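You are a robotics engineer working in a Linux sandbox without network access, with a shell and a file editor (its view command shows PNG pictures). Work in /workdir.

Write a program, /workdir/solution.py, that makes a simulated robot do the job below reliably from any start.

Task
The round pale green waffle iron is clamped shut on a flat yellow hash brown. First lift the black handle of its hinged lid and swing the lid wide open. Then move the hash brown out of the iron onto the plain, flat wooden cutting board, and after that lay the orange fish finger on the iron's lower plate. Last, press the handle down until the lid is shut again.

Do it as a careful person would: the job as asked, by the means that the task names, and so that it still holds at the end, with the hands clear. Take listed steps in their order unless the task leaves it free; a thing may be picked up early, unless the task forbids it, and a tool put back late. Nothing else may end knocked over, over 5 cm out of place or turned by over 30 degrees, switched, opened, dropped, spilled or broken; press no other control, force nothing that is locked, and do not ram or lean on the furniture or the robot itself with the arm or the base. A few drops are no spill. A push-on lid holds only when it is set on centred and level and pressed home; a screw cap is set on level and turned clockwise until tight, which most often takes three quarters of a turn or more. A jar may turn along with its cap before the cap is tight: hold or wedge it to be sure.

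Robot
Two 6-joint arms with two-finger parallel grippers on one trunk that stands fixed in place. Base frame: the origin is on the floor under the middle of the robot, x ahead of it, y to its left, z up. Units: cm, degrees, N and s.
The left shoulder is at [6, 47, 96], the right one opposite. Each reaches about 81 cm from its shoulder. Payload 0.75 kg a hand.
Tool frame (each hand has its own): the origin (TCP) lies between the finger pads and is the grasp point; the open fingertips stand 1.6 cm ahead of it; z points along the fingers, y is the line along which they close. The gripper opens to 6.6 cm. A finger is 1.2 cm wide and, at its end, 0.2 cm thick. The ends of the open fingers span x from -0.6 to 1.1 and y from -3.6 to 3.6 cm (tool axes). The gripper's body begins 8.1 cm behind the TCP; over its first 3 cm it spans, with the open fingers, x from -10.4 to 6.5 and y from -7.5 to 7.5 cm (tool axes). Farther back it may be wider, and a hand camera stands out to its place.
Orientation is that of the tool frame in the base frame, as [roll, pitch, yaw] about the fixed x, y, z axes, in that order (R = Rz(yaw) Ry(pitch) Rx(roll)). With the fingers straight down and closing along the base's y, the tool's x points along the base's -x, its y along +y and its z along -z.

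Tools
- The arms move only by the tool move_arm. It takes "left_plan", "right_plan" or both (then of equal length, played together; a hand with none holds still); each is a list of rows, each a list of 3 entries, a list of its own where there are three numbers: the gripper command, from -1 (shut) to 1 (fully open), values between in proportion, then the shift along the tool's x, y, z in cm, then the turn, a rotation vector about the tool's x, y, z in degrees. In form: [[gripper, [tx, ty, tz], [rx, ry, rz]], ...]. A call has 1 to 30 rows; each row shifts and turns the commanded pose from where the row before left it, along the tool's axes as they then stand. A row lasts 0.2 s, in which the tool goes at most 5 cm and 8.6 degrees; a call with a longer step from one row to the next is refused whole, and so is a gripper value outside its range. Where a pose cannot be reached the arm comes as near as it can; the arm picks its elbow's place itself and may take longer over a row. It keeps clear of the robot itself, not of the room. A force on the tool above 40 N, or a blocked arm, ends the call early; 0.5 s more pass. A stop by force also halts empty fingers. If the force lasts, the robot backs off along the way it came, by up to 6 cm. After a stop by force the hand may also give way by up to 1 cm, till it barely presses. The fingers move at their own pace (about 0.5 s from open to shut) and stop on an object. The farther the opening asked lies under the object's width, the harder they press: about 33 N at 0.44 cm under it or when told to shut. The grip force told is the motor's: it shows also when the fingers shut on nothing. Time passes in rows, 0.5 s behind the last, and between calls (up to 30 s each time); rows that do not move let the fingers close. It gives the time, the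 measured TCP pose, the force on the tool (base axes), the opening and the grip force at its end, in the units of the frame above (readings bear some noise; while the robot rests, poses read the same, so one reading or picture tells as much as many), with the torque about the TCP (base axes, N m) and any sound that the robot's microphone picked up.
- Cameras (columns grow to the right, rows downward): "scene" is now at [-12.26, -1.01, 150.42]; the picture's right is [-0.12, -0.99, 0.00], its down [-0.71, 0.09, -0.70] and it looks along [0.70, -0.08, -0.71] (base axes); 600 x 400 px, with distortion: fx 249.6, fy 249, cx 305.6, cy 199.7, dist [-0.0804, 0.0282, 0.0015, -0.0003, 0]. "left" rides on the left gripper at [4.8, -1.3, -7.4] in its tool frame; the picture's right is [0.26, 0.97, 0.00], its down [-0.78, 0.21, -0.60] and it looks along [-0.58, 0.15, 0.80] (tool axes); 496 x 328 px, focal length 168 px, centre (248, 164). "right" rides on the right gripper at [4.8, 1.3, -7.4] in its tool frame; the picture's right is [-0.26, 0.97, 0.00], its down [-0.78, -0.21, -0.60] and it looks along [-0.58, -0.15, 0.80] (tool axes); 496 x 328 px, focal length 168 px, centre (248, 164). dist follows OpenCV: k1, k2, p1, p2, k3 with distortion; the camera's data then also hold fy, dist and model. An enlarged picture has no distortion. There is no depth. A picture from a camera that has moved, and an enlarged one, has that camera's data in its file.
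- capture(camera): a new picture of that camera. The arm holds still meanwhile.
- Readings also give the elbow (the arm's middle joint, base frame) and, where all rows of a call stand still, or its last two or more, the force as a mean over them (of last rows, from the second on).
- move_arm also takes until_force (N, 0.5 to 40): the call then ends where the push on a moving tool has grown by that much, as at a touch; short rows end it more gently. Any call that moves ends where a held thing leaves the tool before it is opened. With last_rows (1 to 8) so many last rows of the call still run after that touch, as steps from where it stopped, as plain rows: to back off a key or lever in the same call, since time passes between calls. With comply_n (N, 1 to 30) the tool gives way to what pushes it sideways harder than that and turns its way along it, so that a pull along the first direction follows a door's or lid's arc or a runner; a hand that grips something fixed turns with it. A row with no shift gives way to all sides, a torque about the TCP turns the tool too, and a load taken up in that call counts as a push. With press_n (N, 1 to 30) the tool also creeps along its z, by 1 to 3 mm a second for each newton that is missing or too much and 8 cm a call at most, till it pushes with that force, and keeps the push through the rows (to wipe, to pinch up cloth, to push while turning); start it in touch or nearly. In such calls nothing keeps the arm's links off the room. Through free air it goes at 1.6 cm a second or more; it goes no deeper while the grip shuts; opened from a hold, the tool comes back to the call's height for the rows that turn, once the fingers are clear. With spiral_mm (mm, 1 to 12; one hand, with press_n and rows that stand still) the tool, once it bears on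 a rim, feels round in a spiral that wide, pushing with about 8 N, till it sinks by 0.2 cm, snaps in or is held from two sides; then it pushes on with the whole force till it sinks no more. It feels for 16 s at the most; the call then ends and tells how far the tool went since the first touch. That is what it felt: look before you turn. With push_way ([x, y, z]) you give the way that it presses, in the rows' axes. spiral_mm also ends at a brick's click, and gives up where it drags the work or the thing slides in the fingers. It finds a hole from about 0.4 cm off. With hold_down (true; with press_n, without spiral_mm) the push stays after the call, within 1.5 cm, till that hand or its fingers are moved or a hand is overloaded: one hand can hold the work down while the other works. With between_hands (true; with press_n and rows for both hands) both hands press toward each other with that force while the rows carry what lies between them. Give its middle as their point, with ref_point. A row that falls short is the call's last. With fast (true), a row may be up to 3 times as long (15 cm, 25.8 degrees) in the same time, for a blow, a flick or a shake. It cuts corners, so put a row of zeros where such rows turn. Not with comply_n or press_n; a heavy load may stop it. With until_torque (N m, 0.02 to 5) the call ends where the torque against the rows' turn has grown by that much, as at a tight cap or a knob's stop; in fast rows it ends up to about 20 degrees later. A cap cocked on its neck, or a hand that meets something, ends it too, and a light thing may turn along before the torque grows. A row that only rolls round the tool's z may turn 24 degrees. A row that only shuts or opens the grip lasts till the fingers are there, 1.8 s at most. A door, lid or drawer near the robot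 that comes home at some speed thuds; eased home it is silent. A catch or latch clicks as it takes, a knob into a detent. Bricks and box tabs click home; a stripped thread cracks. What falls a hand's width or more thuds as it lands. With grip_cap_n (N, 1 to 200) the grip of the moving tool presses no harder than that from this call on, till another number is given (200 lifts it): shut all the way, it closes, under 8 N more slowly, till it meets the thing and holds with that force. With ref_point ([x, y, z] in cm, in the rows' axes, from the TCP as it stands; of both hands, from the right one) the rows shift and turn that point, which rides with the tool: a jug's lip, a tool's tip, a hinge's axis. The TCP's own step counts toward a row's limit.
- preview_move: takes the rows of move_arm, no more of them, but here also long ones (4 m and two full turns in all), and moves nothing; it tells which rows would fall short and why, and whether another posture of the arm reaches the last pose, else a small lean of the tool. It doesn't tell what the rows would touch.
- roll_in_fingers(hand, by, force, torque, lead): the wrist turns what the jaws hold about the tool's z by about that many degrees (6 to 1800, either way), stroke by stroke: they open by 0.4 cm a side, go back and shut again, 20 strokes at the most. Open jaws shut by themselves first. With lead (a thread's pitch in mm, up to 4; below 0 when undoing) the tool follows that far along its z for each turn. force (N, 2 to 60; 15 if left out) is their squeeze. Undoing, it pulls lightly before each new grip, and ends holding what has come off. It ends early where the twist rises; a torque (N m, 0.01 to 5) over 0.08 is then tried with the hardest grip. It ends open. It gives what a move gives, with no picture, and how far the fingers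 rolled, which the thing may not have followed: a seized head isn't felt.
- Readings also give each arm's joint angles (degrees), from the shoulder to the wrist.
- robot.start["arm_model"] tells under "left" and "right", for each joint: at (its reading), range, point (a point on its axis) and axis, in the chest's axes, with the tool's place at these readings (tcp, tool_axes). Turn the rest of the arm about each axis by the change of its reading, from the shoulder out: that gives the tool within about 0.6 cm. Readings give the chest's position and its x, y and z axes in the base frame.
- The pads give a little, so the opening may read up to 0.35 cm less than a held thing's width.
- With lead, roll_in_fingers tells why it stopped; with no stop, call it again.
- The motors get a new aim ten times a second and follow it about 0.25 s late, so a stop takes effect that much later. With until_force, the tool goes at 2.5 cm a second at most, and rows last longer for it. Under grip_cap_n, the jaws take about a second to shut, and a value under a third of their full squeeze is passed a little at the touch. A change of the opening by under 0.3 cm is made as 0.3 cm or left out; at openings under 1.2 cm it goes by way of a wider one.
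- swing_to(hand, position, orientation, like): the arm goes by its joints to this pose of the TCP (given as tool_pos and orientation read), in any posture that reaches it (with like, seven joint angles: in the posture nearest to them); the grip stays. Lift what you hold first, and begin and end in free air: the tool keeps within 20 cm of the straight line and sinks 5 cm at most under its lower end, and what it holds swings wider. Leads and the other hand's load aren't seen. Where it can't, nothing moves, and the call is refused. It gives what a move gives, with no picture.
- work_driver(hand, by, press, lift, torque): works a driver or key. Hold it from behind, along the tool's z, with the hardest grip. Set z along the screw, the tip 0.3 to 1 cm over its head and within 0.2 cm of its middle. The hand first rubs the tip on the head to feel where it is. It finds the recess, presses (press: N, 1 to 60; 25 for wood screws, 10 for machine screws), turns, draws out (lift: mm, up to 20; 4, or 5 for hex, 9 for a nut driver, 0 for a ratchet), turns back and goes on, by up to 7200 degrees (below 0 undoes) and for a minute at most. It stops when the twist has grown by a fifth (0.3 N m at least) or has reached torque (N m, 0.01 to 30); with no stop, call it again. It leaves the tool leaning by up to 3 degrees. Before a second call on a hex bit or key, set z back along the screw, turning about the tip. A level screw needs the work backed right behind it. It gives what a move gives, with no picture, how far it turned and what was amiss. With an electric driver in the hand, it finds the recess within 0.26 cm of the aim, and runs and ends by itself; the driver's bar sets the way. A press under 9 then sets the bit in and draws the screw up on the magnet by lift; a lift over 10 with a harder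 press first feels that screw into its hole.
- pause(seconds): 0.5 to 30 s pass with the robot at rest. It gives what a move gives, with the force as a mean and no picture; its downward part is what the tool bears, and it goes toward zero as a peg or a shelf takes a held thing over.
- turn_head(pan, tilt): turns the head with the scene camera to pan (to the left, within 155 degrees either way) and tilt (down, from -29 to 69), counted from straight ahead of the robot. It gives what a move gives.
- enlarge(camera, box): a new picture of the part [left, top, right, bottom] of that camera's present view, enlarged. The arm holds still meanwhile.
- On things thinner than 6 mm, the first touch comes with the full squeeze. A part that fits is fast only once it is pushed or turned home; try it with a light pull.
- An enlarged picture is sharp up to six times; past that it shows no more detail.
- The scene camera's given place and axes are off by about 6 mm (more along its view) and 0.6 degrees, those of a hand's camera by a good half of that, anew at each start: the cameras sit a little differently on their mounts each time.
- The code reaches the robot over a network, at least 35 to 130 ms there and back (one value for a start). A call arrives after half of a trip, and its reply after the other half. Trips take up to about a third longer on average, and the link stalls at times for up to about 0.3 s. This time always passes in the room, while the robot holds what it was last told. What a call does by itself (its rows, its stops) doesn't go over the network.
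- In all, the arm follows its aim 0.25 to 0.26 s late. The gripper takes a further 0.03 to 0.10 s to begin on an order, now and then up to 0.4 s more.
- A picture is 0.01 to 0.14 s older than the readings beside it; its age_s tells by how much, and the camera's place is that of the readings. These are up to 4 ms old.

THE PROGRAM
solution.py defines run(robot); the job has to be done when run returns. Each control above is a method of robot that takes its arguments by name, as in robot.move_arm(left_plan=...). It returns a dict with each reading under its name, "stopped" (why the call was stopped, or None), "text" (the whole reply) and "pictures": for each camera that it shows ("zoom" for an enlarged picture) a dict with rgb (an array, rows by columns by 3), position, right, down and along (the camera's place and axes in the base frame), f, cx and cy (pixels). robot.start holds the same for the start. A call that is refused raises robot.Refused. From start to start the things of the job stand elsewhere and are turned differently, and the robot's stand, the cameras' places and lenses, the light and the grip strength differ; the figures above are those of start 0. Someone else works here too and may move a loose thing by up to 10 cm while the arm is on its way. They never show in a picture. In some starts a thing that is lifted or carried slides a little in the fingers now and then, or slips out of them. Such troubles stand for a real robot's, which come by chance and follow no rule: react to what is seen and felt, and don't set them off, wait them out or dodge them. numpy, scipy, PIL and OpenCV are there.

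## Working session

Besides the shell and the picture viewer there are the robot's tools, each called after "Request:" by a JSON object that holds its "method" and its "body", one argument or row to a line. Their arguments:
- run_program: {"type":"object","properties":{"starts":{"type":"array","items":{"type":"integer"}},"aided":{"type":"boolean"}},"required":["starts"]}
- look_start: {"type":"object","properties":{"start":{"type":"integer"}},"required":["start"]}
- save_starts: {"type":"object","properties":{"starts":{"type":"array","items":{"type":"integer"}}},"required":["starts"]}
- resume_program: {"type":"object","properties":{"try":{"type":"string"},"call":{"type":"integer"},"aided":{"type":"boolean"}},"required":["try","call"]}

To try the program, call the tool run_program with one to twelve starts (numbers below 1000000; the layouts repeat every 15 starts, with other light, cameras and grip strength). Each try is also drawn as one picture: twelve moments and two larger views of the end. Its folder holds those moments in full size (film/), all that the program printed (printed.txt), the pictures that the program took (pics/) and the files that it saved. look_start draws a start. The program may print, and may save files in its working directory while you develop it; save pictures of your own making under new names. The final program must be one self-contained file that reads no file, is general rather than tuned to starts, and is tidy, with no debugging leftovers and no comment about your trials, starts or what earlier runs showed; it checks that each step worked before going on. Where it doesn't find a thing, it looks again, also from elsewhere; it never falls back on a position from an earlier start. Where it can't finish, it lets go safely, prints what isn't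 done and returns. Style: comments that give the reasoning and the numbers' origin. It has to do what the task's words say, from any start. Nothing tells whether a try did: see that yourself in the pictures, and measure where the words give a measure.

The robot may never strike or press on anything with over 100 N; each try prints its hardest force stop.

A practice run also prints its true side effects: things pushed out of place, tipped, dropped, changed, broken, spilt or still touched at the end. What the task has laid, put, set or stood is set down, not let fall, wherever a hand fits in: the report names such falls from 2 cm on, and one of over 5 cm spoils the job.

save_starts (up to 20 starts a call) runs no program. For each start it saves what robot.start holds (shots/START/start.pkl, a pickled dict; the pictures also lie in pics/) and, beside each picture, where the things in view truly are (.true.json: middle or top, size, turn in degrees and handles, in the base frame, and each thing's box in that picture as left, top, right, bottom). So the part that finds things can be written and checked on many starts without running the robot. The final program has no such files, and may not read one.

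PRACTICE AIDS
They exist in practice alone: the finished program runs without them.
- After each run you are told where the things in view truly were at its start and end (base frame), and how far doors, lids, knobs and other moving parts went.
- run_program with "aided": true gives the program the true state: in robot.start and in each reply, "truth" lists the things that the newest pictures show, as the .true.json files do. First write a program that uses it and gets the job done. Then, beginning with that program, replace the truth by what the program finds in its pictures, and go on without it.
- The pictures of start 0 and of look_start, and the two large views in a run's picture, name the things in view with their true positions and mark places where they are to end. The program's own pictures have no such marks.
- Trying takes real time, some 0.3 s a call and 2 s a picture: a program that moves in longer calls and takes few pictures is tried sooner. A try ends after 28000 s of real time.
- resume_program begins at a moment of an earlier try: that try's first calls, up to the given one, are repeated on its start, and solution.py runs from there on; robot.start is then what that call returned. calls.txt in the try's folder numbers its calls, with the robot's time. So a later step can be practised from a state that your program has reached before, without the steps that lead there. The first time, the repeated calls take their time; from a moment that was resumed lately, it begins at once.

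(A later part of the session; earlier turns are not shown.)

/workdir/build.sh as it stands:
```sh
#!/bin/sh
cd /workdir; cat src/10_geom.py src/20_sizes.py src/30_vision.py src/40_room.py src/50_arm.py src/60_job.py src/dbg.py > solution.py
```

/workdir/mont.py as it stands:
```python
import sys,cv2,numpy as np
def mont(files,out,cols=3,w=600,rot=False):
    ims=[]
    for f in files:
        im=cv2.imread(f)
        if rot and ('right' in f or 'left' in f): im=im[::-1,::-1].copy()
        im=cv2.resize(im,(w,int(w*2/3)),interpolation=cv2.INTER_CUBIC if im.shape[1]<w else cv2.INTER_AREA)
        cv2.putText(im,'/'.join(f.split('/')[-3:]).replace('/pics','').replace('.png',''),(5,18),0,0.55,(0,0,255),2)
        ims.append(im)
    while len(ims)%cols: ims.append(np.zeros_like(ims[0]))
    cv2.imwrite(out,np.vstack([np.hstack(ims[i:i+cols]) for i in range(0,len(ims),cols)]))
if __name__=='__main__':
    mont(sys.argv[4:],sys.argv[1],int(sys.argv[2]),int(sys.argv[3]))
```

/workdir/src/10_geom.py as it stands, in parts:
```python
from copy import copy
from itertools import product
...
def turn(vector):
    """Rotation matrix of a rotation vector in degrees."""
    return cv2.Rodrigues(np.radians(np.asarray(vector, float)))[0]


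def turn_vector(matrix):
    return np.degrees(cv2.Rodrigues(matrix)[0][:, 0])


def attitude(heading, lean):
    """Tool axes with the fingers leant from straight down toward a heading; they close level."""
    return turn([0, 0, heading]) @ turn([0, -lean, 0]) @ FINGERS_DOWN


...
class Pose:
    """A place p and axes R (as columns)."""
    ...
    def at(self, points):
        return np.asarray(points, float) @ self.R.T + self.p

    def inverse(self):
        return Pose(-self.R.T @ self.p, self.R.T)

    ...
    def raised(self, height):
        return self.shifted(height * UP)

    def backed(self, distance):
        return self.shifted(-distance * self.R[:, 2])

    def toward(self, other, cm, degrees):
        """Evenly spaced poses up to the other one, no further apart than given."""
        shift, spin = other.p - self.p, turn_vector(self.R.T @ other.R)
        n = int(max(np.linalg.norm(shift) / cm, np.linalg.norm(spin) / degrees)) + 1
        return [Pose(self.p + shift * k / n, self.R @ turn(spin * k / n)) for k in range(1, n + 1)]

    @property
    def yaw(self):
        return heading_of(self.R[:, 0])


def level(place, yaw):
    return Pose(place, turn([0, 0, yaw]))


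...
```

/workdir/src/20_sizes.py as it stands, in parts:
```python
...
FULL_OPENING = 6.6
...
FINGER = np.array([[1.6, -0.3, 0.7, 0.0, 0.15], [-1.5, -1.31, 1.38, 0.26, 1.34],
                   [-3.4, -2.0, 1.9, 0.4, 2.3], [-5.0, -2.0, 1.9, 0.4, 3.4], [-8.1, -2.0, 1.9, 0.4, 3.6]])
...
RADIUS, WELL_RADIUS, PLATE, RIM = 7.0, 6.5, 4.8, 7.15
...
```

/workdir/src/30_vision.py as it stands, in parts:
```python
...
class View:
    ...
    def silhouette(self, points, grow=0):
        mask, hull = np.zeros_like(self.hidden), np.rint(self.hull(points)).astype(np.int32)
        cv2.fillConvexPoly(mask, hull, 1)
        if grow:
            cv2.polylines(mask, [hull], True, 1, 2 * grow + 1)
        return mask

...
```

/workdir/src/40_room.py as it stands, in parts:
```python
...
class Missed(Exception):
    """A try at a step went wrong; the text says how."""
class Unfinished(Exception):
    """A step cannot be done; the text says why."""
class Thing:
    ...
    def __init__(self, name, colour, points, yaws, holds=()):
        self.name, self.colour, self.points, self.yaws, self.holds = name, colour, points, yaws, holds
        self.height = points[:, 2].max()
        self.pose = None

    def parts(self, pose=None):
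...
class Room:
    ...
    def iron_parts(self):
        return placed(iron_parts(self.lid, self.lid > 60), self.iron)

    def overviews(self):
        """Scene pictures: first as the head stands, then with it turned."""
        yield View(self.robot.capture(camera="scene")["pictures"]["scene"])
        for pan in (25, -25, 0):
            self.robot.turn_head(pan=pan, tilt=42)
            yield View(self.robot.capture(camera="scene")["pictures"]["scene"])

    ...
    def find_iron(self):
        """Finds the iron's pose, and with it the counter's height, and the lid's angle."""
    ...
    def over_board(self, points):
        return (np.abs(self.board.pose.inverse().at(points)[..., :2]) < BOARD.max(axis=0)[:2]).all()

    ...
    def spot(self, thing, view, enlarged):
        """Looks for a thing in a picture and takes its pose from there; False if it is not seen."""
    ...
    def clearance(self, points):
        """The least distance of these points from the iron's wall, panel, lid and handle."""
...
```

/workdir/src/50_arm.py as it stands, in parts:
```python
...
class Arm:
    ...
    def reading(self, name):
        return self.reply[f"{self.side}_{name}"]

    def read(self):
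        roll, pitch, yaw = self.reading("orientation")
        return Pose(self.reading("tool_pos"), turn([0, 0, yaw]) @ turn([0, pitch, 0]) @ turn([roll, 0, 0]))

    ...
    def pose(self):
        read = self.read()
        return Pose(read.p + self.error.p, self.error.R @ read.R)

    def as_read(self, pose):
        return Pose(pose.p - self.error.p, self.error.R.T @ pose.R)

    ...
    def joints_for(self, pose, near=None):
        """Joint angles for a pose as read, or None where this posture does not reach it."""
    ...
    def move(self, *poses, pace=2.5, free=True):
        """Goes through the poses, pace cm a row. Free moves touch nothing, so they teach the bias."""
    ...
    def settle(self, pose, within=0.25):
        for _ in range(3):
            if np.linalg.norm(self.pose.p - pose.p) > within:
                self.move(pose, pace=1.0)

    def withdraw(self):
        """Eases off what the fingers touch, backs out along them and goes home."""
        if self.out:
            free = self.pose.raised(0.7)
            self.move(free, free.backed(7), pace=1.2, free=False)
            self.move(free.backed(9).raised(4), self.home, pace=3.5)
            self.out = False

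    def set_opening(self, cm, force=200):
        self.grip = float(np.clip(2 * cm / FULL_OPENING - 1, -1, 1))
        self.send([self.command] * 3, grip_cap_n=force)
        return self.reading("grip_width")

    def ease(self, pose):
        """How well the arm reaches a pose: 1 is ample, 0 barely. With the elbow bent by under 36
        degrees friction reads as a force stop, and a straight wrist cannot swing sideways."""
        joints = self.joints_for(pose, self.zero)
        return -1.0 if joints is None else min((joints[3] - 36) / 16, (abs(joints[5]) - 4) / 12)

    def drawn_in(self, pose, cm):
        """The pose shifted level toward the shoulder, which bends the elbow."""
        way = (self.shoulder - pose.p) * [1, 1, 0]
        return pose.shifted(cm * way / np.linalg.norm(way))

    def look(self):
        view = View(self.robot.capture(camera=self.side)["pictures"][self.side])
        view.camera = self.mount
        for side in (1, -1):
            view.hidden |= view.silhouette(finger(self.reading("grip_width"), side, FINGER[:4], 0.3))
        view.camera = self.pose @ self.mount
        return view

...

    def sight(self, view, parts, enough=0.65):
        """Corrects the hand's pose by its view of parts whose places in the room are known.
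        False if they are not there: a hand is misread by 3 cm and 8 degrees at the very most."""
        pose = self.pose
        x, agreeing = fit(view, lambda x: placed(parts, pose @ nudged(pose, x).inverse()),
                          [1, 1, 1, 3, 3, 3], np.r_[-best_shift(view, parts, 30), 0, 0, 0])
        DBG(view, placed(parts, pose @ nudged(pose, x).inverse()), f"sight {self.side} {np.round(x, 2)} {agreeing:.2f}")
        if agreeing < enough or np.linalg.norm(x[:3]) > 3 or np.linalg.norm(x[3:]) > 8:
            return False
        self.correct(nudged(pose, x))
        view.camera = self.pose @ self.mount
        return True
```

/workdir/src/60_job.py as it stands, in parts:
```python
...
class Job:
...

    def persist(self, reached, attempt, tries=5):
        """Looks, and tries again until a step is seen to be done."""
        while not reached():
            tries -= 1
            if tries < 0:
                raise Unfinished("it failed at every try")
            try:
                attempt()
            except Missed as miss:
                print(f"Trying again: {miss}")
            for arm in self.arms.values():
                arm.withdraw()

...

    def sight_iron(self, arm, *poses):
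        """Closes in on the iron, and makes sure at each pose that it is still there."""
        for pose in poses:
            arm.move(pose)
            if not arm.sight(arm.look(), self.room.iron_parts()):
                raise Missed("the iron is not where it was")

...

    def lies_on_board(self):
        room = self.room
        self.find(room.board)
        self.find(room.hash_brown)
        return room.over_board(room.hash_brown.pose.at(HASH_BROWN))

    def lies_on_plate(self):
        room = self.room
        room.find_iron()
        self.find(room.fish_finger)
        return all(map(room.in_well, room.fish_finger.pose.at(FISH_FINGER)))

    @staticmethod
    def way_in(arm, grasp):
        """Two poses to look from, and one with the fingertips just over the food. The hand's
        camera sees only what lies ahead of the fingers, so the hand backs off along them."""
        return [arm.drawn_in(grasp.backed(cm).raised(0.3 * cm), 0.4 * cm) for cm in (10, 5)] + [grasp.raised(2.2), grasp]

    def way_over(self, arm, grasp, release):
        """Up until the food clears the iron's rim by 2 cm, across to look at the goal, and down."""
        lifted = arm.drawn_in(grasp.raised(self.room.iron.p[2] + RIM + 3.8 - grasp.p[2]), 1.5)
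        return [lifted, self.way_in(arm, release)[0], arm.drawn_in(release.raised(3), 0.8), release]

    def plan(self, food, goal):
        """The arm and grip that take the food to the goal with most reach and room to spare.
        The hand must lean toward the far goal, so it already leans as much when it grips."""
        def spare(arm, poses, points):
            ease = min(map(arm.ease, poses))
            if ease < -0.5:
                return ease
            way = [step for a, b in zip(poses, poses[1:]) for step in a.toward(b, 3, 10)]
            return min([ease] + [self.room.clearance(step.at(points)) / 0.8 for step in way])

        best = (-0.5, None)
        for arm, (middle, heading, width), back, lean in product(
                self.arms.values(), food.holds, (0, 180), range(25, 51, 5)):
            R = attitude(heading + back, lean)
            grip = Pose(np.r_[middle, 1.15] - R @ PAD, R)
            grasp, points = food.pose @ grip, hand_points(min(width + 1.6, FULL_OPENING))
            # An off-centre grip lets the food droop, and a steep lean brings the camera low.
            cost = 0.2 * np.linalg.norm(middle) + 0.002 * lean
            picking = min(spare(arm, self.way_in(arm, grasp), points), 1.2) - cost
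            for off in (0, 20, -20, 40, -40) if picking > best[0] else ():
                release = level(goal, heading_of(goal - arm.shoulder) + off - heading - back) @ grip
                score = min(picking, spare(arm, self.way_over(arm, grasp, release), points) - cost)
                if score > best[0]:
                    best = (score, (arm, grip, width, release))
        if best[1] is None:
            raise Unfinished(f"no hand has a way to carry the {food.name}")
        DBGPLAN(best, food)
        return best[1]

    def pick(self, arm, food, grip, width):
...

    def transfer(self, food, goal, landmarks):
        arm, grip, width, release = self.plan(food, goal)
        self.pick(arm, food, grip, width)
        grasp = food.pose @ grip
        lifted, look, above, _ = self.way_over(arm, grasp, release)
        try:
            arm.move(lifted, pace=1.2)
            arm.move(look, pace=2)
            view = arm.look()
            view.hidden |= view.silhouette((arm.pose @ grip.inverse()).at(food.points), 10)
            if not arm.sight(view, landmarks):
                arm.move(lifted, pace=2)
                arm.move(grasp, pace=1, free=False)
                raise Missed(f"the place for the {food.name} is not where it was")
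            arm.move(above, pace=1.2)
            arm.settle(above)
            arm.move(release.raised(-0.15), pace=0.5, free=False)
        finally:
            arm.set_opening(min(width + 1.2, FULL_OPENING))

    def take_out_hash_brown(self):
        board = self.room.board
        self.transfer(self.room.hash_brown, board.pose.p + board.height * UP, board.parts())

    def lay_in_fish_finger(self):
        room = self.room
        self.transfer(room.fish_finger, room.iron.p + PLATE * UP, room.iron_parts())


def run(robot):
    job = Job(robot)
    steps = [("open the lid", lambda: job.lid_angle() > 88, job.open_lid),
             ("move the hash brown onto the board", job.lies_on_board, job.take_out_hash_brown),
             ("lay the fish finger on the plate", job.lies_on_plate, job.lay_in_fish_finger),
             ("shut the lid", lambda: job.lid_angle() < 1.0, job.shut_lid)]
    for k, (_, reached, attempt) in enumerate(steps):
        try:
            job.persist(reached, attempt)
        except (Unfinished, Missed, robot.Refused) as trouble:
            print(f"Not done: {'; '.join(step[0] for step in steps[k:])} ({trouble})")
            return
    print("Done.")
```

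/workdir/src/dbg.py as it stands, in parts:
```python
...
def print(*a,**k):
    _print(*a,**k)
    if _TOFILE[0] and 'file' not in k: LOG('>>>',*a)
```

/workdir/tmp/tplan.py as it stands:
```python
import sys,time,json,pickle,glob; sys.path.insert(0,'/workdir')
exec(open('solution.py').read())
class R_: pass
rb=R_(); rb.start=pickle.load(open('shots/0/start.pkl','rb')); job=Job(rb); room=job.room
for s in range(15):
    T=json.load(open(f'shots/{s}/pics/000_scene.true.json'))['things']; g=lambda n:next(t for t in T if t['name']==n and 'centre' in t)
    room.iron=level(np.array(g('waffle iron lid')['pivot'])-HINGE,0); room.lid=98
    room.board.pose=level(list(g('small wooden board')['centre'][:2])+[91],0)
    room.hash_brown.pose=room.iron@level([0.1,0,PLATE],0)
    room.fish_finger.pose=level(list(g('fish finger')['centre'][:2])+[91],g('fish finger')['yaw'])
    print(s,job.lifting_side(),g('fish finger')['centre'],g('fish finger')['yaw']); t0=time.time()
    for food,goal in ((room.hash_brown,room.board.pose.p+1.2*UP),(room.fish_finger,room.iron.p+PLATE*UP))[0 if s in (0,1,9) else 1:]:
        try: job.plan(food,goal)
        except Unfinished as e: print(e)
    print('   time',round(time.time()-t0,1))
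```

```bash
cd /workdir && cat > lg.sh <<'E'
#!/bin/sh
# lg.sh run_dir from_pattern to_pattern
sed -n "/$2/,/${3:-ZZZZ}/p" runs/$1/log.txt | sed -e 's/  */ /g' -e 's/\[ /[/g' -e 's/ \]/]/g' -e 's/(the readings are.*//' | cut -c1-${4:-190}
E
chmod +x lg.sh; ./lg.sh 014_start0 'plan fish' | sed -e 's/ h \[[^]]*\] [-0-9.]* t[0-9]*//'; echo; ./lg.sh 014_start9 'plan hash' 'plan fish' | sed -e 's/ f \[.*t[0-9]*//' -e 's/ iron \[[^]]*\] [-0-9.]* t[0-9]*//' -e 's/ lid [0-9.]*//' | head -32
```

```text
 plan fish finger right score 1.12 heading 78 -> 50 lean 40 pad [0. 0. 1.15] width 2.60
99.0 r p[30.21 -46.95 116.26] c-r[0.04 0.11 -0.15] F7 w4.18/0.0 q 87 3 112 lid 97.9 f [44.1, -13.3, 91.8] 79.0 t0 
102.6 r p[40.31 -22.07 102.8] c-r[0.26 0.45 0.21] F11 w4.18/0.1 q 107 41 59 lid 97.9 iron [47.2, 2.1, 94.6] -90.0 t0 f [44.1, -13.3, 91.8] 79.0 t0 
 dbg18 sight right [-0.38 0.51 -1.32 0.99 0.55 -1.71] 0.81
 dbg19 fish finger [44.97 -11.87 89.73] 76.1 a1.00
104.0 r p[42.55 -16.7 96.85] c-r[0.24 0.51 0.33] F16 w4.18/0.0 q 104 43 50 lid 97.9 iron [47.2, 2.1, 94.6] -90.0 t0 f [44.1, -13.3, 91.8] 79.0 t0 
 dbg20 sight right [0.23 0.09 0.37 0.46 -0.24 0.59] 0.77
 dbg21 fish finger [44.92 -11.84 89.76] 76.3 a1.00
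105.7 r p[44.83 -12.19 93.81] c-r[0.2 0.4 0.35] F16 w4.18/0.0 q 97 42 46 lid 97.9 iron [47.2, 2.1, 94.6] -90.0 t0 f [44.1, -13.3, 91.8] 79.0 t0 
107.4 r p[44.83 -12.13 91.85] c-r[-0.19 0.11 -0.29] F8 w4.18/0.0 q 99 45 43 lid 97.9 iron [47.2, 2.1, 94.6] -90.0 t0 f [44.1, -13.3, 91.8] 79.0 t0 
109.7 r p[44.77 -12.09 91.63] c-r[-0.13 0.07 -0.07] F10 w2.46/4.6 q 100 46 42 lid 97.9 iron [47.2, 2.1, 94.6] -90.0 t0 f [44.2, -13.3, 91.8] 78.0 t0 
112.1 r p[43.7 -13.25 100.95] c-r[-0.01 0.01 2.21] F11 w2.46/5.3 q 93 36 54 lid 97.9 iron [47.2, 2.1, 94.6] -90.0 t0 f [43.4, -14.6, 101.0] 78.0 t0 
113.9 r p[41.07 -5.68 108.01] c-r[0.03 0.32 0.54] F21 w2.46/4.8 q 80 2 51 lid 97.9 iron [47.2, 2.1, 94.6] -90.0 t0 f [41.2, -7.0, 108.3] 49.0 t2 
 dbg22 sight right [0.89 -0.9 0.79 -1.01 0.33 -1.07] 0.83
116.8 r p[47.61 1.69 100.04] c-r[-0.1 0.48 0.75] F23 w2.46/5.1 q 65 4 44 lid 97.9 iron [47.2, 2.1, 94.6] -90.0 t0 f [46.7, 1.3, 99.5] 51.0 t2 
118.7 r p[48.01 2.33 97.19] c-r[-0.3 0.26 -0.12] F9 w2.46/5.5 q 66 3 40 lid 97.9 iron [47.2, 2.1, 94.6] -90.0 t0 f [47.1, 2.0, 96.7] 51.0 t1 
120.1 r p[47.98 2.35 97.] c-r[-0.27 0.24 0.07] F5 w3.76/0.0 q 66 4 40 lid 98.0 iron [47.2, 2.1, 94.6] -90.0 t0 f [47.1, 2.0, 96.6] 51.0 t0 
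122.1 r p[45.11 -0.94 103.05] c-r[-0.54 -0.26 2.13] F23 w3.76/0.2 q 73 3 44 lid 98.0 iron [47.2, 2.1, 94.6] -90.0 t0 f [47.1, 2.0, 96.6] 51.0 t0 
126.0 r p[30.21 -47. 115.86] c-r[-0.37 0.01 0.65] F10 w3.76/0.0 q 89 2 112 lid 98.0 f [47.1, 2.0, 96.6] 51.0 t0 
 dbg23 iron [48.27 2.62 90.38] -0.8 lid 97.3 a0.98 n1
 dbg24 fish finger [47.96 2.56 95.22] 51.2 a1.00
 dbg25 iron [48.27 2.62 90.38] -0.8 lid 97.3 a0.98 n1
128.3 l p[30.1 47.11 116.23] c-r[-0.06 0.02 0.01] F4 w3.18/0.1 q 91 0 108 lid 98.0 f [47.1, 2.0, 96.6] 51.0 t0 
133.9 l p[53. 12.84 118.78] c-r[0.06 -0.19 0.26] F13 w3.18/0.1 q 91 101 32 lid 98.0 iron [47.2, 2.1, 94.6] -90.0 t0 f [47.1, 2.0, 96.6] 51.0 t0 
 dbg26 sight left [0.32 0.59 0.15 -1.04 -1.54 -1.69] 0.84
135.4 l p[56.81 6.8 114.36] c-r[0.02 -0.19 0.37] F15 w3.18/0.1 q 80 107 24 lid 98.0 iron [47.2, 2.1, 94.6] -90.0 t0 f [47.1, 2.0, 96.6] 51.0 t0 
 dbg27 sight left [0.07 0.04 0.21 -0.84 -0.06 -0.03] 0.65
137.3 l p[58.96 3.33 114.33] c-r[-0.01 -0.06 0.32] F17 w3.18/0.2 q 67 95 21 lid 99.1 iron [47.3, 2.1, 94.6] -91.0 t0 f [47.1, 2.0, 96.6] 51.0 t0 
148.7 l p[39.55 3.94 99.13] c-r[-0.33 -0.06 -0.82] F8 w3.23/1.5 q 110 109 29 lid 2.2 iron [46.8, 1.7, 94.6] -89.0 t0 f [46.7, 1.6, 96.6] 53.0 t0 
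149.8 l p[39.55 3.9 99.06] c-r[-0.42 -0.07 -1.17] F11 w3.26/2.3 q 111 112 30 lid 2.0 iron [46.8, 1.7, 94.6] -89.0 t0 f [46.7, 1.6, 96.6] 53.0 t0 
151.2 l p[39.57 3.86 98.92] c-r[-0.48 -0.02 -1.58] F13 w3.29/3.8 q 111 113 30 lid 1.7 iron [46.8, 1.7, 94.6] -88.0 t0 f [46.7, 1.6, 96.6] 53.0 t0 
152.6 l p[39.57 3.85 98.85] c-r[-0.48 -0. -2.] F16 w3.31/4.4 q 111 115 31 lid 1.6 iron [46.8, 1.7, 94.6] -88.0 t0 f [46.7, 1.6, 96.6] 53.0 t0 
154.1 l p[39.51 3.86 98.45] c-r[-0.32 0.06 -2.18] F14 w3.34/5.4 q 111 116 31 lid 0.1 iron [46.8, 1.7, 94.6] -88.0 t0 f [46.7, 1.6, 96.6] 53.0 t0 heard: click
156.3 l p[37.96 10.43 101.2] c-r[-0.27 0.22 1.29] F14 w3.18/0.0 q 122 109 35 lid -0.0 iron [46.8, 1.7, 94.6] -88.0 t0 f [46.7, 1.6, 96.6] 53.0 t0 
159.5 l p[29.88 46.42 115.79] c-r[-0.25 0.27 0.4] F7 w3.18/0.0 q 92 0 110 lid -0.0 f [46.7, 1.6, 96.6] 53.0 t0 
 dbg28 iron [47.71 2.24 90.56] 1.4 lid -0.3 a0.95 n1
>>> Done.

 plan hash brown left score 0.02 heading -32 -> -34 lean 40 pad [-0.7 -0.56 1.15] width 5.59
71.3 l p[29.72 46.55 116.08] c-r[-0.17 0.45 0.35] F2 w6.55/0.1 q 89 -0 110 h [52.2, -2.9, 96.6] -90.0 t0 
75.8 l p[43.5 3.83 107.74] c-r[0.18 -0.22 0.4] F22 w6.55/0.0 q 67 -16 57 h [52.2, -2.9, 96.6] -90.0 t0 
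 dbg09 sight left [-0.44 -0.47 -0.21 -0.65 -0.42 -1.67] 0.94
 dbg10 hash brown [51.49 -2.68 95.6] 0.3 a0.87
77.2 l p[46.73 0.33 102.82] c-r[0.13 -0.12 0.5] F25 w6.55/0.1 q 58 -16 56 h [52.2, -2.9, 96.6] -90.0 t0 
 dbg11 sight left [0.13 0.15 -0.06 -0.08 0.17 -0.14] 0.83
 dbg12 hash brown [51.72 -2.83 95.39] 1.0 a0.89
79.3 l p[50.7 -3.51 99.33] c-r[0.02 0.21 0.69] F36 w6.55/0.0 q 33 -15 63 h [52.2, -2.9, 96.6] -90.0 t0 
80.4 l p[50.8 -3.1 99.32] c-r[0. 0. 0.] F20 w6.55/0.0 q 36 -16 61 h [52.2, -2.9, 96.6] -90.0 t0
>>> Trying again: the left arm stopped: stopped in row 1 (left hand): the force on the tool passed its limit at 40 N 
82.5 l p[46.62 -0.41 106.15] c-r[-0.38 0.27 1.55] F31 w6.55/0.0 q 50 -16 61 h [52.2, -2.9, 96.6] -90.0 t0 
86.5 l p[29.4 47.23 115.06] c-r[-0.15 -0.03 0.62] F9 w6.55/0.0 q 91 -0 108 h [52.2, -2.9, 96.6] -90.0 t0 
 dbg13 cutting board [48.5 18.07 90.52] -0.0 a1.00
 dbg14 hash brown [51.93 -2.99 95.21] -0.4 a0.85
 plan hash brown left score 0.02 heading -32 -> -34 lean 40 pad [-0.7 -0.56 1.15] width 5.59
91.3 l p[29.34 47.39 115.17] c-r[-0.09 -0.19 0.51] F6 w6.55/0.1 q 91 -0 108 h [52.2, -2.9, 96.6] -90.0 t0 
95.7 l p[41.91 2.72 108.53] c-r[0.18 -0.57 -0.25] F22 w6.55/0.0 q 66 -17 59 h [52.2, -2.9, 96.6] -90.0 t0 
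 dbg15 sight left [-0.13 -0.16 -0.01 0.1 -0.05 0.11] 0.89
 dbg16 hash brown [51.52 -2.76 95.59] 0.0 a0.89
97.3 l p[46.22 -0.03 102.66] c-r[0.52 -0.2 -0.14] F25 w6.55/0.1 q 59 -16 54 h [52.2, -2.9, 96.6] -90.0 t0 
 dbg17 sight left [0.1 0.13 -0.01 -0. 0.03 -0.15] 0.85
 dbg18 hash brown [51.71 -2.83 95.4] -0.3 a0.90
99.4 l p[50.83 -3.2 99.5] c-r[0.19 0.1 -0.26] F35 w6.55/0.1 q 34 -14 62 h [52.2, -2.9, 96.6] -90.0 t0 
100.6 l p[50.65 -3.01 99.31] c-r[0. 0. 0.] F22 w6.55/0.1 q 36 -14 61 h [52.2, -2.9, 96.6] -90.0 t0opped in row 1 (l
>>> Trying again: the left arm stopped: stopped in row 1 (left hand): the force on the tool passed its limit at 40 N 
102.6 l p[46.84 -0.63 105.48] c-r[-0.28 0.34 1.52] F32 w6.55/0.1 q 48 -15 63 h [52.2, -2.9, 96.6] -90.0 t0 
106.7 l p[30.18 47.22 115.31] c-r[-0.3 0.03 0.84] F9 w6.55/0.0 q 89 -1 109 h [52.2, -2.9, 96.6] -90.0 t0 
 dbg19 cutting board [48.5 18.07 90.52] -0.0 a1.00
 dbg20 hash brown [51.94 -2.99 95.2] -0.4 a0.86
 plan hash brown left score 0.02 heading -32 -> -34 lean 40 pad [-0.7 -0.56 1.15] width 5.59
111.8 l p[30.17 47.36 115.5] c-r[-0.29 -0.11 0.65] F6 w6.55/0.0 q 88 -1 110 h [52.2, -2.9, 96.6] -90.0 t0 
```

View /workdir/runs/014_start0/film.png

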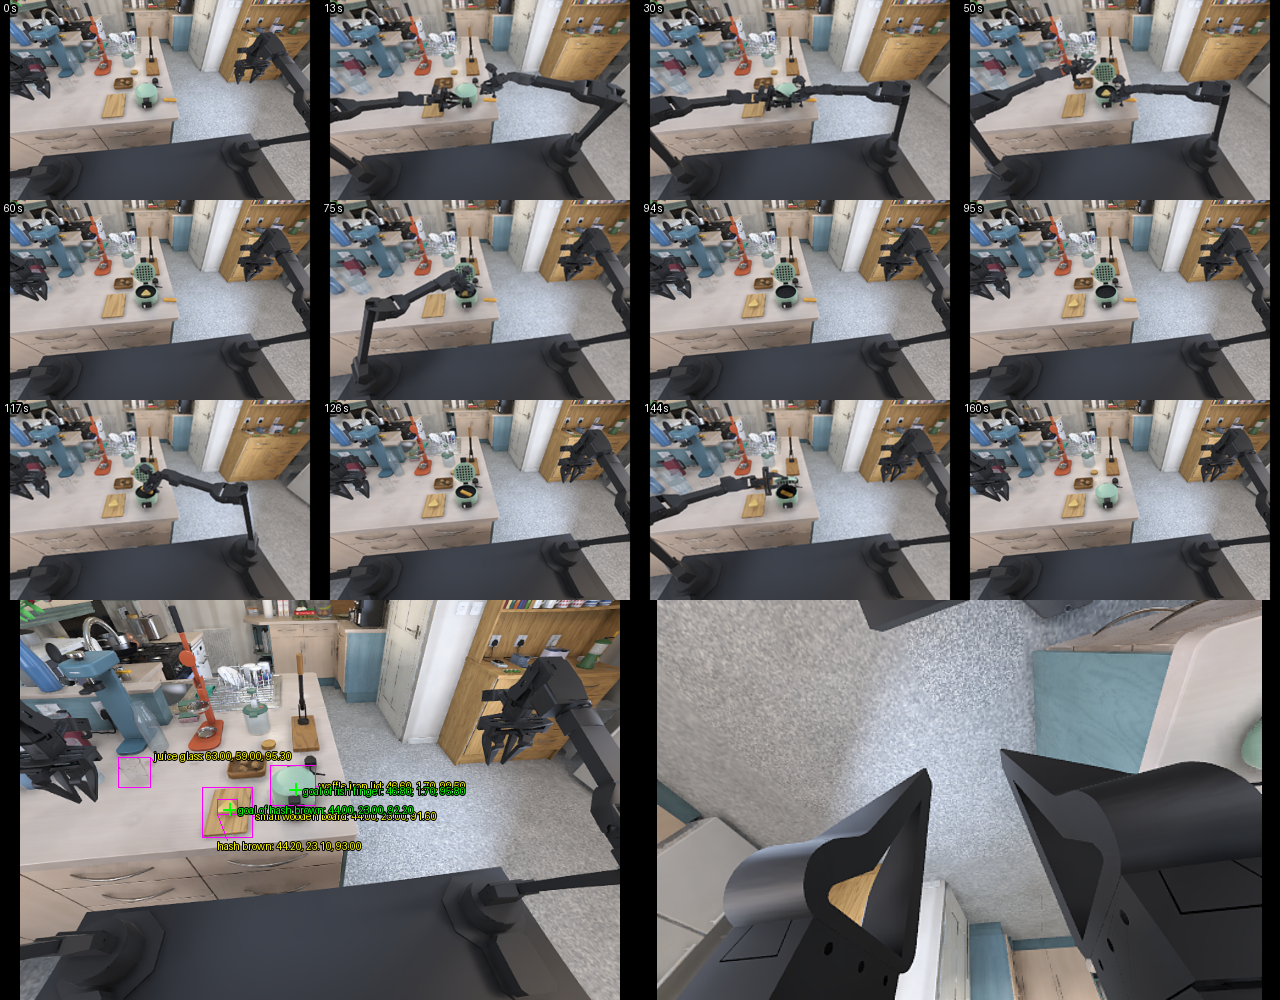

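```bash
cd /workdir && python3 mont.py tmp/m.png 3 620 runs/014_start0/dbg{18,20,21,22,26,27}.png
```

```text
(no output)
```

View /workdir/tmp/m.png

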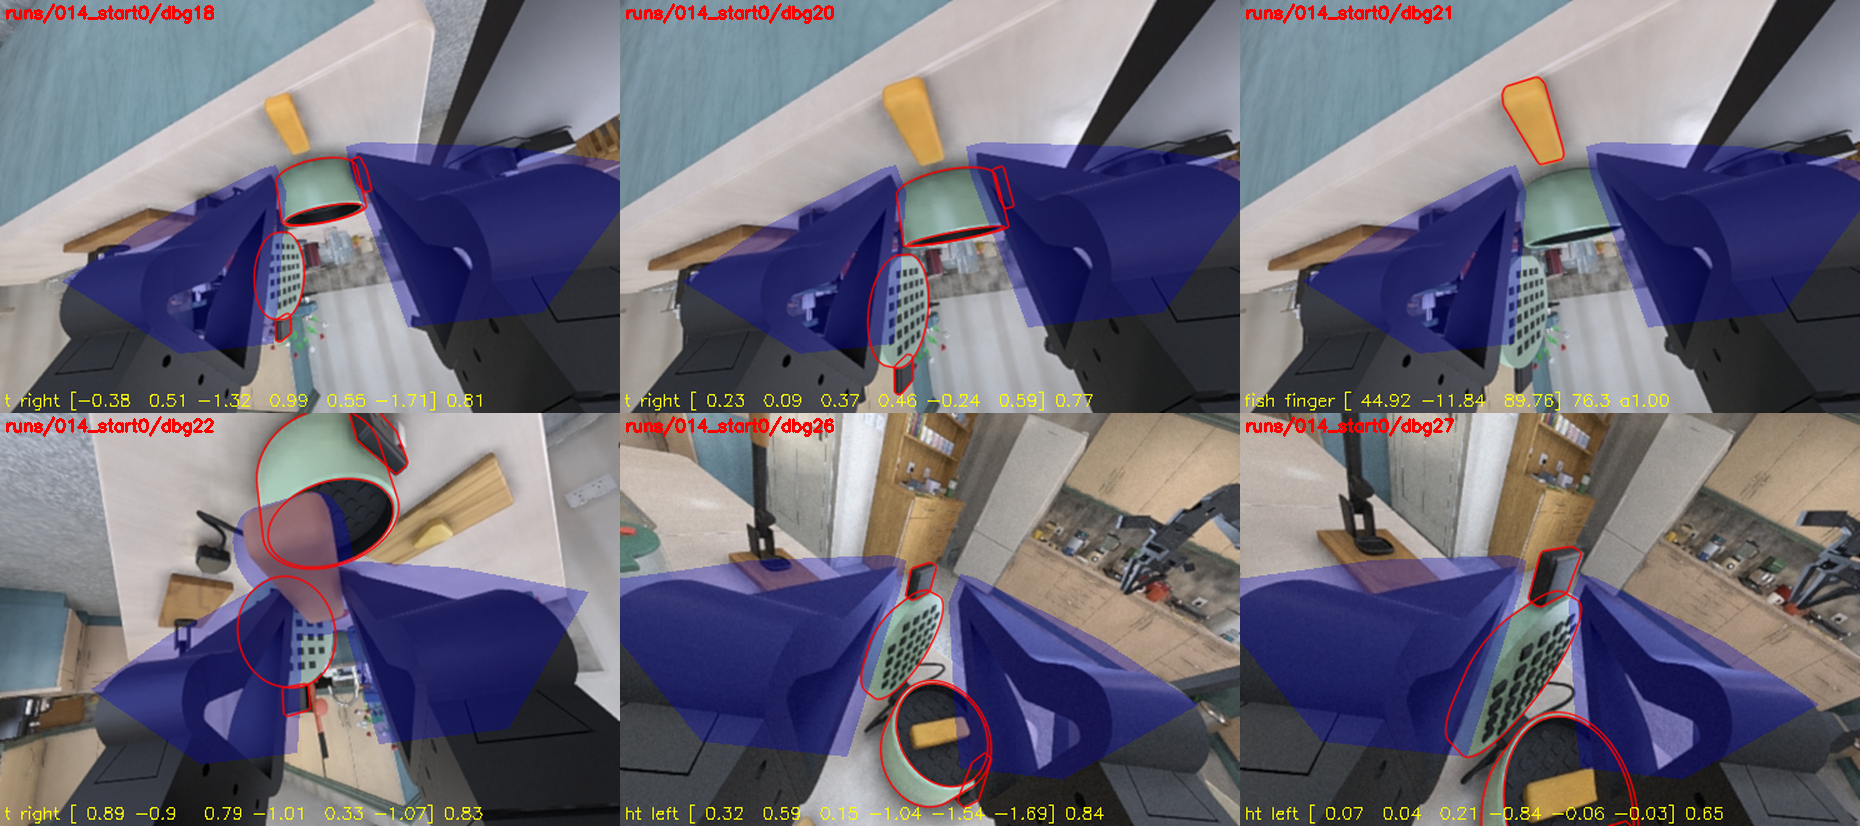

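```bash
cd /workdir && python3 - <<'E'
p='src/50_arm.py'; s=open(p).read()
s=s.replace('side, FINGER[:4], 0.3))','side, FINGER, 0.3))').replace("enough=0.65","enough=0.55")
old=s[s.index('    def ease'):s.index('    def drawn_in')]
new='''    def ease(self, pose):
        """How well the arm reaches a pose: 1 is ample, 0 barely. Friction reads as a force stop
        with the elbow bent by under 35 degrees, and the pose's errors may take 7 more. A straight
        wrist cannot swing sideways."""
        joints = self.joints_for(self.as_read(pose), self.zero)
        return -1.0 if joints is None else min((joints[3] - 42) / 14, (abs(joints[5]) - 4) / 12)

'''
s=s.replace(old,new)
old=s[s.index('    def withdraw'):s.index('    def set_opening')]
new='''    def withdraw(self):
        """Eases off what the fingers touch, backs out along them and goes home."""
        for _ in range(3):
            if self.out:
                with suppress(Missed):
                    free = self.pose.raised(0.7)
                    self.move(free.backed(0.5), free.backed(7), pace=1.2, free=False)
                    self.move(self.drawn_in(free.backed(9).raised(4), 3), self.home, pace=3.5)
                    self.out = False

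'''
s=s.replace(old,new); open(p,'w').write(s)
p='src/10_geom.py'; s=open(p).read(); s=s.replace("from copy","from contextlib import suppress\nfrom copy",1); open(p,'w').write(s)
p='src/40_room.py'; s=open(p).read()
s=s.replace("        self.pose = None\n","        self.pose, self.set_down = None, False\n"); open(p,'w').write(s)

p='src/60_job.py'; s=open(p).read()
old=s[s.index('    def persist'):s.index('    def sight_iron')]
new='''    def persist(self, reached, attempt, tries=6):
        """Looks, and tries again until a step is seen to be done."""
        while not reached():
            tries -= 1
            if tries < 0:
                raise Unfinished("it failed at every try")
            try:
                attempt()
            except Missed as miss:
                print(f"Trying again: {miss}")
            finally:
                for arm in self.arms.values():
                    arm.withdraw()

    def find(self, thing):
        """Looks for a thing with the head, then with each hand from beside the iron."""
        room = self.room
        if any(room.spot(thing, view, enlarged=True) for view in room.overviews()):
            return
        for side, arm in self.arms.items():
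            try:
                arm.set_opening(FULL_OPENING)
                arm.move(Pose(room.iron.p + [-14, side * 18, 20], attitude(-side * 20, 15)))
                view = arm.look()
                arm.sight(view, room.iron_parts())
                if room.spot(thing, view, enlarged=False):
                    return
            except Missed as miss:
                print(f"Looking on: {miss}")
            finally:
                arm.withdraw()
        raise Unfinished(f"the {thing.name} is not to be seen")

'''
s=s.replace(old,new)
old=s[s.index('    def lies_on_board'):s.index('    def plan')]
new='''    def lies_on_board(self):
        room, food = self.room, self.room.hash_brown
        room.find_iron()
        self.find(room.board)
        self.find(food)
        return food.set_down and room.over_board(food.pose.at(food.points))

    def lies_on_plate(self):
        room, food = self.room, self.room.fish_finger
        room.find_iron()
        self.find(food)
        return food.set_down and all(map(room.in_well, food.pose.at(food.points)))

    @staticmethod
    def way_in(arm, grasp):
        """Two poses to look from, and one with the fingertips just over the food. The hand's
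        camera sees only what lies ahead of the fingers, so the hand backs off along them."""
        looks = [arm.drawn_in(grasp.backed(cm).raised(0.3 * cm), 0.4 * cm) for cm in (10, 5)]
        return looks + [grasp.raised(1.2).backed(1.5), grasp]

    def way_over(self, arm, grasp, release):
        """Up out of the well, on with the food 2 cm above its rim, a look at the goal, and down."""
        lifted, look = grasp.raised(2.6).backed(1.6), self.way_in(arm, release)[0]
        onward = lifted.between(look, 0.3)
        onward = onward.raised(max(0, self.room.iron.p[2] + RIM + 3.8 - onward.p[2]))
        return [lifted, onward, look, release.raised(2).backed(1.2), release]

'''
s=s.replace(old,new)
old=s[s.index('        def spare'):s.index('        best = (-0.5')]
new='''        def spare(arm, poses, points):
            ease = min(map(arm.ease, poses))
            if ease < -0.5:
                return ease
            # A graze of 0.3 cm is borne: the arm yields by that much under about 1 N.
            way = [step for a, b in zip(poses, poses[1:]) for step in a.toward(b, 3, 10)]
            return min([ease] + [self.room.clearance(step.at(points)) + 0.3 for step in way])

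'''
s=s.replace(old,new)
s=s.replace("picking = min(spare(arm, self.way_in(arm, grasp), points), 1.2) - cost","picking = min(spare(arm, [arm.home] + self.way_in(arm, grasp), points), 1.3) - cost\n            points = np.vstack([points, grip.inverse().at(food.points)])")
old=s[s.index('    def transfer'):s.index('    def take_out')]
new='''    def transfer(self, food, goal, landmarks):
        arm, grip, width, release = self.plan(food, goal)
        self.pick(arm, food, grip, width)
        food.set_down, way_back = False, [food.pose @ grip]
        lifted, onward, look, above, _ = self.way_over(arm, way_back[0], release)

        def holding():
            return abs(arm.reading("grip_width") - width) < 0.6

        def carry(*poses, pace):
            arm.move(*poses, pace=pace)
            way_back[:0] = poses[::-1]
            if not holding():
                raise Missed(f"the {food.name} slipped out")

        try:
            carry(lifted, pace=1.0)
            carry(onward, look, pace=2)
            view = arm.look()
            view.hidden |= view.silhouette((arm.pose @ grip.inverse()).at(food.points), 10)
            if not arm.sight(view, landmarks):
                raise Missed(f"the place for the {food.name} is not where it was")
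            carry(above, pace=1.2)
            arm.settle(above)
            arm.move(release.raised(-0.15), pace=0.5, free=False)
            food.set_down = holding()
        except Missed:
            if holding():
                arm.move(*way_back, pace=1.2, free=False)
            raise
        finally:
            arm.set_opening(min(width + 1.2, FULL_OPENING))

'''
s=s.replace(old,new)
s=s.replace('''job.shut_lid)]''','''job.shut_lid),
             ("leave the hash brown on the board", job.lies_on_board, job.take_out_hash_brown)]''')
open(p,'w').write(s)

p='src/10_geom.py'; s=open(p).read()
old=s[s.index('    def toward'):s.index('    @property')]
new='''    def between(self, other, share):
        return Pose(self.p + share * (other.p - self.p), self.R @ turn(share * turn_vector(self.R.T @ other.R)))

    def toward(self, other, cm, degrees):
        """Evenly spaced poses up to the other one, no further apart than given."""
        spin = np.linalg.norm(turn_vector(self.R.T @ other.R))
        n = int(max(np.linalg.norm(other.p - self.p) / cm, spin / degrees)) + 1
        return [self.between(other, k / n) for k in range(1, n + 1)]

'''
s=s.replace(old,new); open(p,'w').write(s)
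E
./build.sh; python3 tmp/tplan.py | paste -sd' ' | sed 's/time \([0-9.]*\)/t\1\n/g' | sed -e 's/  */ /g' -e 's/pad \[[^]]*\] width [0-9.]*//g'
```

```text
0 1 [44.1, -13.3, 91.8] 79.0 plan hash brown left score 0.69 heading -90 -> -32 lean 40  plan fish finger right score 1.22 heading 79 -> 50 lean 40  t5.8
 1 1 [33.1, -7.0, 91.8] -142.0 plan hash brown left score 0.84 heading -32 -> -27 lean 25  plan fish finger right score 1.00 heading 38 -> 53 lean 45  t6.5
 2 1 [31.8, -7.3, 91.8] 93.0 plan fish finger left score 1.24 heading -87 -> -48 lean 30  t2.6
 3 1 [41.3, -9.9, 91.8] -173.0 plan fish finger right score 1.22 heading 7 -> 50 lean 40  t2.9
 4 1 [39.4, -12.8, 91.8] 30.0 plan fish finger right score 1.22 heading 30 -> 50 lean 40  t2.9
 5 1 [34.8, -10.6, 91.8] 121.0 plan fish finger left score 1.23 heading -59 -> -48 lean 35  t2.7
 6 1 [43.1, -8.6, 91.8] 178.0 plan fish finger right score 1.00 heading -2 -> 70 lean 45  t3.2
 7 1 [51.6, -12.9, 91.8] 87.0 plan fish finger right score 1.22 heading 87 -> 50 lean 40  t3.0
 8 1 [34.7, -15.0, 91.8] -14.0 plan fish finger right score 1.22 heading -14 -> 50 lean 40  t2.8
 9 -1 [45.2, -18.5, 91.8] 50.0 plan hash brown left score 0.01 heading -32 -> -34 lean 45  plan fish finger right score 1.22 heading 50 -> 44 lean 40  t6.8
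 10 1 [33.2, -5.0, 91.8] -41.0 plan fish finger left score 1.25 heading -41 -> -44 lean 25  t2.4
 11 1 [41.9, -13.7, 91.8] -58.0 plan fish finger right score 1.22 heading 122 -> 50 lean 40  t3.2
 12 1 [52.1, -13.3, 91.8] 115.0 plan fish finger right score 0.15 heading 115 -> 50 lean 50  t3.1
 13 1 [49.9, -12.7, 91.8] -23.0 plan fish finger right score 0.44 heading -23 -> 50 lean 35  t3.1
 14 1 [34.4, -6.0, 91.8] 130.0 plan fish finger left score 1.25 heading -50 -> -44 lean 25  t2.3
```

```bash
cd /workdir && python3 - <<'E'
p='src/60_job.py'; s=open(p).read()
s=s.replace('''            cost = 0.2 * np.linalg.norm(middle) + 0.002 * lean''','''            cost = 0.2 * abs(level(np.r_[middle, 0], heading).inverse().at(food.points)[:, 0].mean()) + 0.002 * lean''')
open(p,'w').write(s)
E
./build.sh
```

```text
(no output)
```

Request:
{"method": "run_program", "body": {
  "starts": [9,12,13,2,6],
  "aided": true
}}

```text
start 9: the program ran to its end; ended at 206 s after 147 calls; force stops 0; side effects: none; picture: runs/015_start9/film.png
truly, at the start (base frame, cm): waffle iron lid middle [51.8, -3.0, 99.5], turned to -0.0 degrees (shut 0.0, open 100.0); small wooden board top [49.0, 18.0, 92.2], turned 0.0 degrees; fish finger middle [45.2, -18.5, 91.8], turned 50.0 degrees; small wooden board middle [49.0, 18.0, 91.6], turned 0.0 degrees; juice glass middle [68.0, 54.0, 95.3], turned -90.0 degrees
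truly, at the end (base frame, cm): waffle iron lid middle [51.5, -2.6, 99.5], turned to -0.0 degrees (shut 0.0, open 100.0); hash brown middle [48.8, 18.0, 93.0], turned -93.0 degrees; small wooden board top [49.0, 18.0, 92.2], turned 0.0 degrees; fish finger middle [52.2, -2.8, 96.6], turned 42.0 degrees; small wooden board middle [49.0, 18.0, 91.6], turned 0.0 degrees; juice glass middle [68.0, 54.0, 95.3], turned -90.0 degrees
truly, parts that move: waffle iron lid turns from 0 (shut) to 100 (open) degrees: -0 at the start, -0 to 96.1 on the way, -0 at the end; waffle iron switch turns from -11 (shut) to 11 (open) degrees: -11 at the start, -11 to -11 on the way, -11 at the end; baking unit top drawer slides from 0 (shut) to 370 (open) mm: 0 at the start, 0 to 0 on the way, 0 at the end
Trying again: the fish finger is not where it was
Trying again: the fish finger is not where it was
Done.

start 12: the program ran to its end; ended at 256 s after 169 calls; force stops 0; side effects: none; picture: runs/015_start12/film.png
truly, at the start (base frame, cm): waffle iron lid middle [46.8, 2.0, 99.5], turned to -0.0 degrees (shut 0.0, open 100.0); small wooden board top [44.0, 23.0, 92.2], turned 0.0 degrees; fish finger middle [52.1, -13.3, 91.8], turned 115.0 degrees; small wooden board middle [44.0, 23.0, 91.6], turned 0.0 degrees; juice glass middle [63.0, 59.0, 95.3], turned -90.0 degrees
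truly, at the end (base frame, cm): waffle iron lid middle [46.7, 1.9, 99.5], turned to -0.0 degrees (shut 0.0, open 100.0); hash brown middle [44.4, 22.9, 93.0], turned -33.0 degrees; small wooden board top [44.0, 23.0, 92.2], turned 0.0 degrees; fish finger middle [47.2, 2.4, 96.6], turned 51.0 degrees; waffle iron top [47.0, 2.0, 95.8], turned -90.0 degrees; small wooden board middle [44.0, 23.0, 91.6], turned 0.0 degrees; juice glass middle [63.0, 59.0, 95.3], turned -90.0 degrees
truly, parts that move: waffle iron lid turns from 0 (shut) to 100 (open) degrees: -0 at the start, -0 to 98.2 on the way, -0 at the end; waffle iron switch turns from -11 (shut) to 11 (open) degrees: -11 at the start, -11 to -11 on the way, -11 at the end; baking unit top drawer slides from 0 (shut) to 370 (open) mm: 0 at the start, 0 to 0 on the way, 0 at the end; vacuum canister pump slides from 0 (shut) to 26 (open) mm: -0 at the start, -0 to -0 on the way, -0 at the end
Trying again: the hash brown is not where it was
Trying again: the fingers did not close on the hash brown
Trying again: the fingers did not close on the hash brown
Done.

start 13: the program crashed; ended at 112 s after 76 calls; force stops 0; side effects: none; picture: runs/015_start13/film.png
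truly, at the start (base frame, cm): waffle iron lid middle [46.8, 2.0, 99.5], turned to -0.0 degrees (shut 0.0, open 100.0); small wooden board top [44.0, 23.0, 92.2], turned 0.0 degrees; fish finger middle [49.9, -12.7, 91.8], turned -23.0 degrees; small wooden board middle [44.0, 23.0, 91.6], turned 0.0 degrees; juice glass middle [63.0, 59.0, 95.3], turned -90.0 degrees
truly, at the end (base frame, cm): waffle iron lid middle [57.0, 2.0, 106.2], turned to 97.8 degrees (shut 0.0, open 100.0); hash brown middle [44.6, 23.1, 93.0], turned -90.0 degrees; small wooden board top [44.0, 23.0, 92.2], turned 0.0 degrees; fish finger middle [49.9, -12.7, 91.8], turned -23.0 degrees; waffle iron top [47.0, 2.0, 95.8], turned -90.0 degrees; small wooden board middle [44.0, 23.0, 91.6], turned 0.0 degrees; juice glass middle [63.0, 59.0, 95.3], turned -90.0 degrees
truly, parts that move: waffle iron lid turns from 0 (shut) to 100 (open) degrees: -0 at the start, -0 to 97.8 on the way, 97.8 at the end; waffle iron switch turns from -11 (shut) to 11 (open) degrees: -11 at the start, -11 to -11 on the way, -11 at the end; baking unit top drawer slides from 0 (shut) to 370 (open) mm: 0 at the start, 0 to 0 on the way, 0 at the end; vacuum canister pump slides from 0 (shut) to 26 (open) mm: -0 at the start, -0 to -0 on the way, -0 at the end
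Traceback (most recent call last):
  File "solution.py", line 961, in run
    _TOFILE[0]=True; _run(robot)
                     ~~~~^^^^^^^
  File "solution.py", line 944, in run
    job.persist(reached, attempt)
    ~~~~~~~~~~~^^^^^^^^^^^^^^^^^^
  File "solution.py", line 714, in persist
    attempt()
    ~~~~~~~^^
  File "solution.py", line 932, in lay_in_fish_finger
    self.transfer(room.fish_finger, room.iron.p + PLATE * UP, room.iron_parts())
    ~~~~~~~~~~~~~^^^^^^^^^^^^^^^^^^^^^^^^^^^^^^^^^^^^^^^^^^^^^^^^^^^^^^^^^^^^^^^
  File "solution.py", line 895, in transfer
    self.pick(arm, food, grip, width)
    ~~~~~~~~~^^^^^^^^^^^^^^^^^^^^^^^^
  File "solution.py", line 881, in pick
    if not arm.sight(view, room.iron_parts()) and room.in_well(food.pose.p):
           ~~~~~~~~~^^^^^^^^^^^^^^^^^^^^^^^^^
  File "solution.py", line 668, in sight
    x, agreeing = fit(view, lambda x: placed(parts, pose @ nudged(pose, x).inverse()),
                  ~~~^^^^^^^^^^^^^^^^^^^^^^^^^^^^^^^^^^^^^^^^^^^^^^^^^^^^^^^^^^^^^^^^^
  File "solution.py", line 275, in fit
    stations, normals = view.outline(points)
                        ~~~~~~~~~~~~^^^^^^^^
  File "solution.py", line 225, in outline
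    share = ((stations - run[k]) / lengths[k])[:, None]
                                   ~~~~~~~^^^
IndexError: index 72 is out of bounds for axis 0 with size 72

start 2: the program ran to its end; ended at 179 s after 120 calls; force stops 0; side effects: none; picture: runs/015_start2/film.png
truly, at the start (base frame, cm): waffle iron lid middle [46.8, 2.0, 99.5], turned to -0.0 degrees (shut 0.0, open 100.0); small wooden board top [44.0, 23.0, 92.2], turned 0.0 degrees; fish finger middle [31.8, -7.3, 91.8], turned 93.0 degrees; small wooden board middle [44.0, 23.0, 91.6], turned 0.0 degrees; juice glass middle [63.0, 59.0, 95.3], turned -90.0 degrees
truly, at the end (base frame, cm): waffle iron lid middle [46.8, 2.0, 99.5], turned to -0.0 degrees (shut 0.0, open 100.0); hash brown middle [44.4, 22.7, 93.0], turned -91.0 degrees; small wooden board top [44.0, 23.0, 92.2], turned 0.0 degrees; fish finger middle [47.0, 2.3, 96.6], turned 131.0 degrees; waffle iron top [47.0, 2.0, 95.8], turned -90.0 degrees; small wooden board middle [44.0, 23.0, 91.6], turned 0.0 degrees; juice glass middle [63.0, 59.0, 95.3], turned -90.0 degrees; utensil unit top drawer middle [49.5, 61.8, 77.1], slid to 0.0 (shut 0.0, open 37.0)
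truly, parts that move: waffle iron lid turns from 0 (shut) to 100 (open) degrees: -0 at the start, -0 to 97.5 on the way, -0 at the end; waffle iron switch turns from -11 (shut) to 11 (open) degrees: -11 at the start, -11 to -11 on the way, -11 at the end; baking unit top drawer slides from 0 (shut) to 370 (open) mm: 0 at the start, 0 to 0 on the way, 0 at the end; vacuum canister pump slides from 0 (shut) to 26 (open) mm: -0 at the start, -0 to -0 on the way, -0 at the end; utensil unit top drawer slides from 0 (shut) to 370 (open) mm: 0 at the start, 0 to 0 on the way, 0 at the end
Done.

start 6: the program ran to its end; ended at 165 s after 114 calls; force stops 0; side effects: none; picture: runs/015_start6/film.png
truly, at the start (base frame, cm): waffle iron lid middle [46.8, 2.0, 99.5], turned to -0.0 degrees (shut 0.0, open 100.0); small wooden board top [44.0, 23.0, 92.2], turned 0.0 degrees; fish finger middle [43.1, -8.6, 91.8], turned 178.0 degrees; small wooden board middle [44.0, 23.0, 91.6], turned 0.0 degrees; juice glass middle [63.0, 59.0, 95.3], turned -90.0 degrees
truly, at the end (base frame, cm): waffle iron lid middle [46.4, 1.5, 99.5], turned to -0.0 degrees (shut 0.0, open 100.0); hash brown middle [44.3, 23.6, 93.0], turned -91.0 degrees; small wooden board top [44.0, 23.0, 92.2], turned 0.0 degrees; fish finger middle [46.1, 0.9, 96.6], turned -131.0 degrees; waffle iron top [46.6, 1.5, 95.8], turned -88.0 degrees; small wooden board middle [44.0, 23.0, 91.6], turned 0.0 degrees; juice glass middle [63.0, 59.0, 95.3], turned -90.0 degrees
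truly, parts that move: waffle iron lid turns from 0 (shut) to 100 (open) degrees: -0 at the start, -0 to 97.1 on the way, -0 at the end; waffle iron switch turns from -11 (shut) to 11 (open) degrees: -11 at the start, -11 to -11 on the way, -11 at the end; baking unit top drawer slides from 0 (shut) to 370 (open) mm: 0 at the start, 0 to 0 on the way, 0 at the end; vacuum canister pump slides from 0 (shut) to 26 (open) mm: -0 at the start, -0 to -0 on the way, -0 at the end
Done.
```

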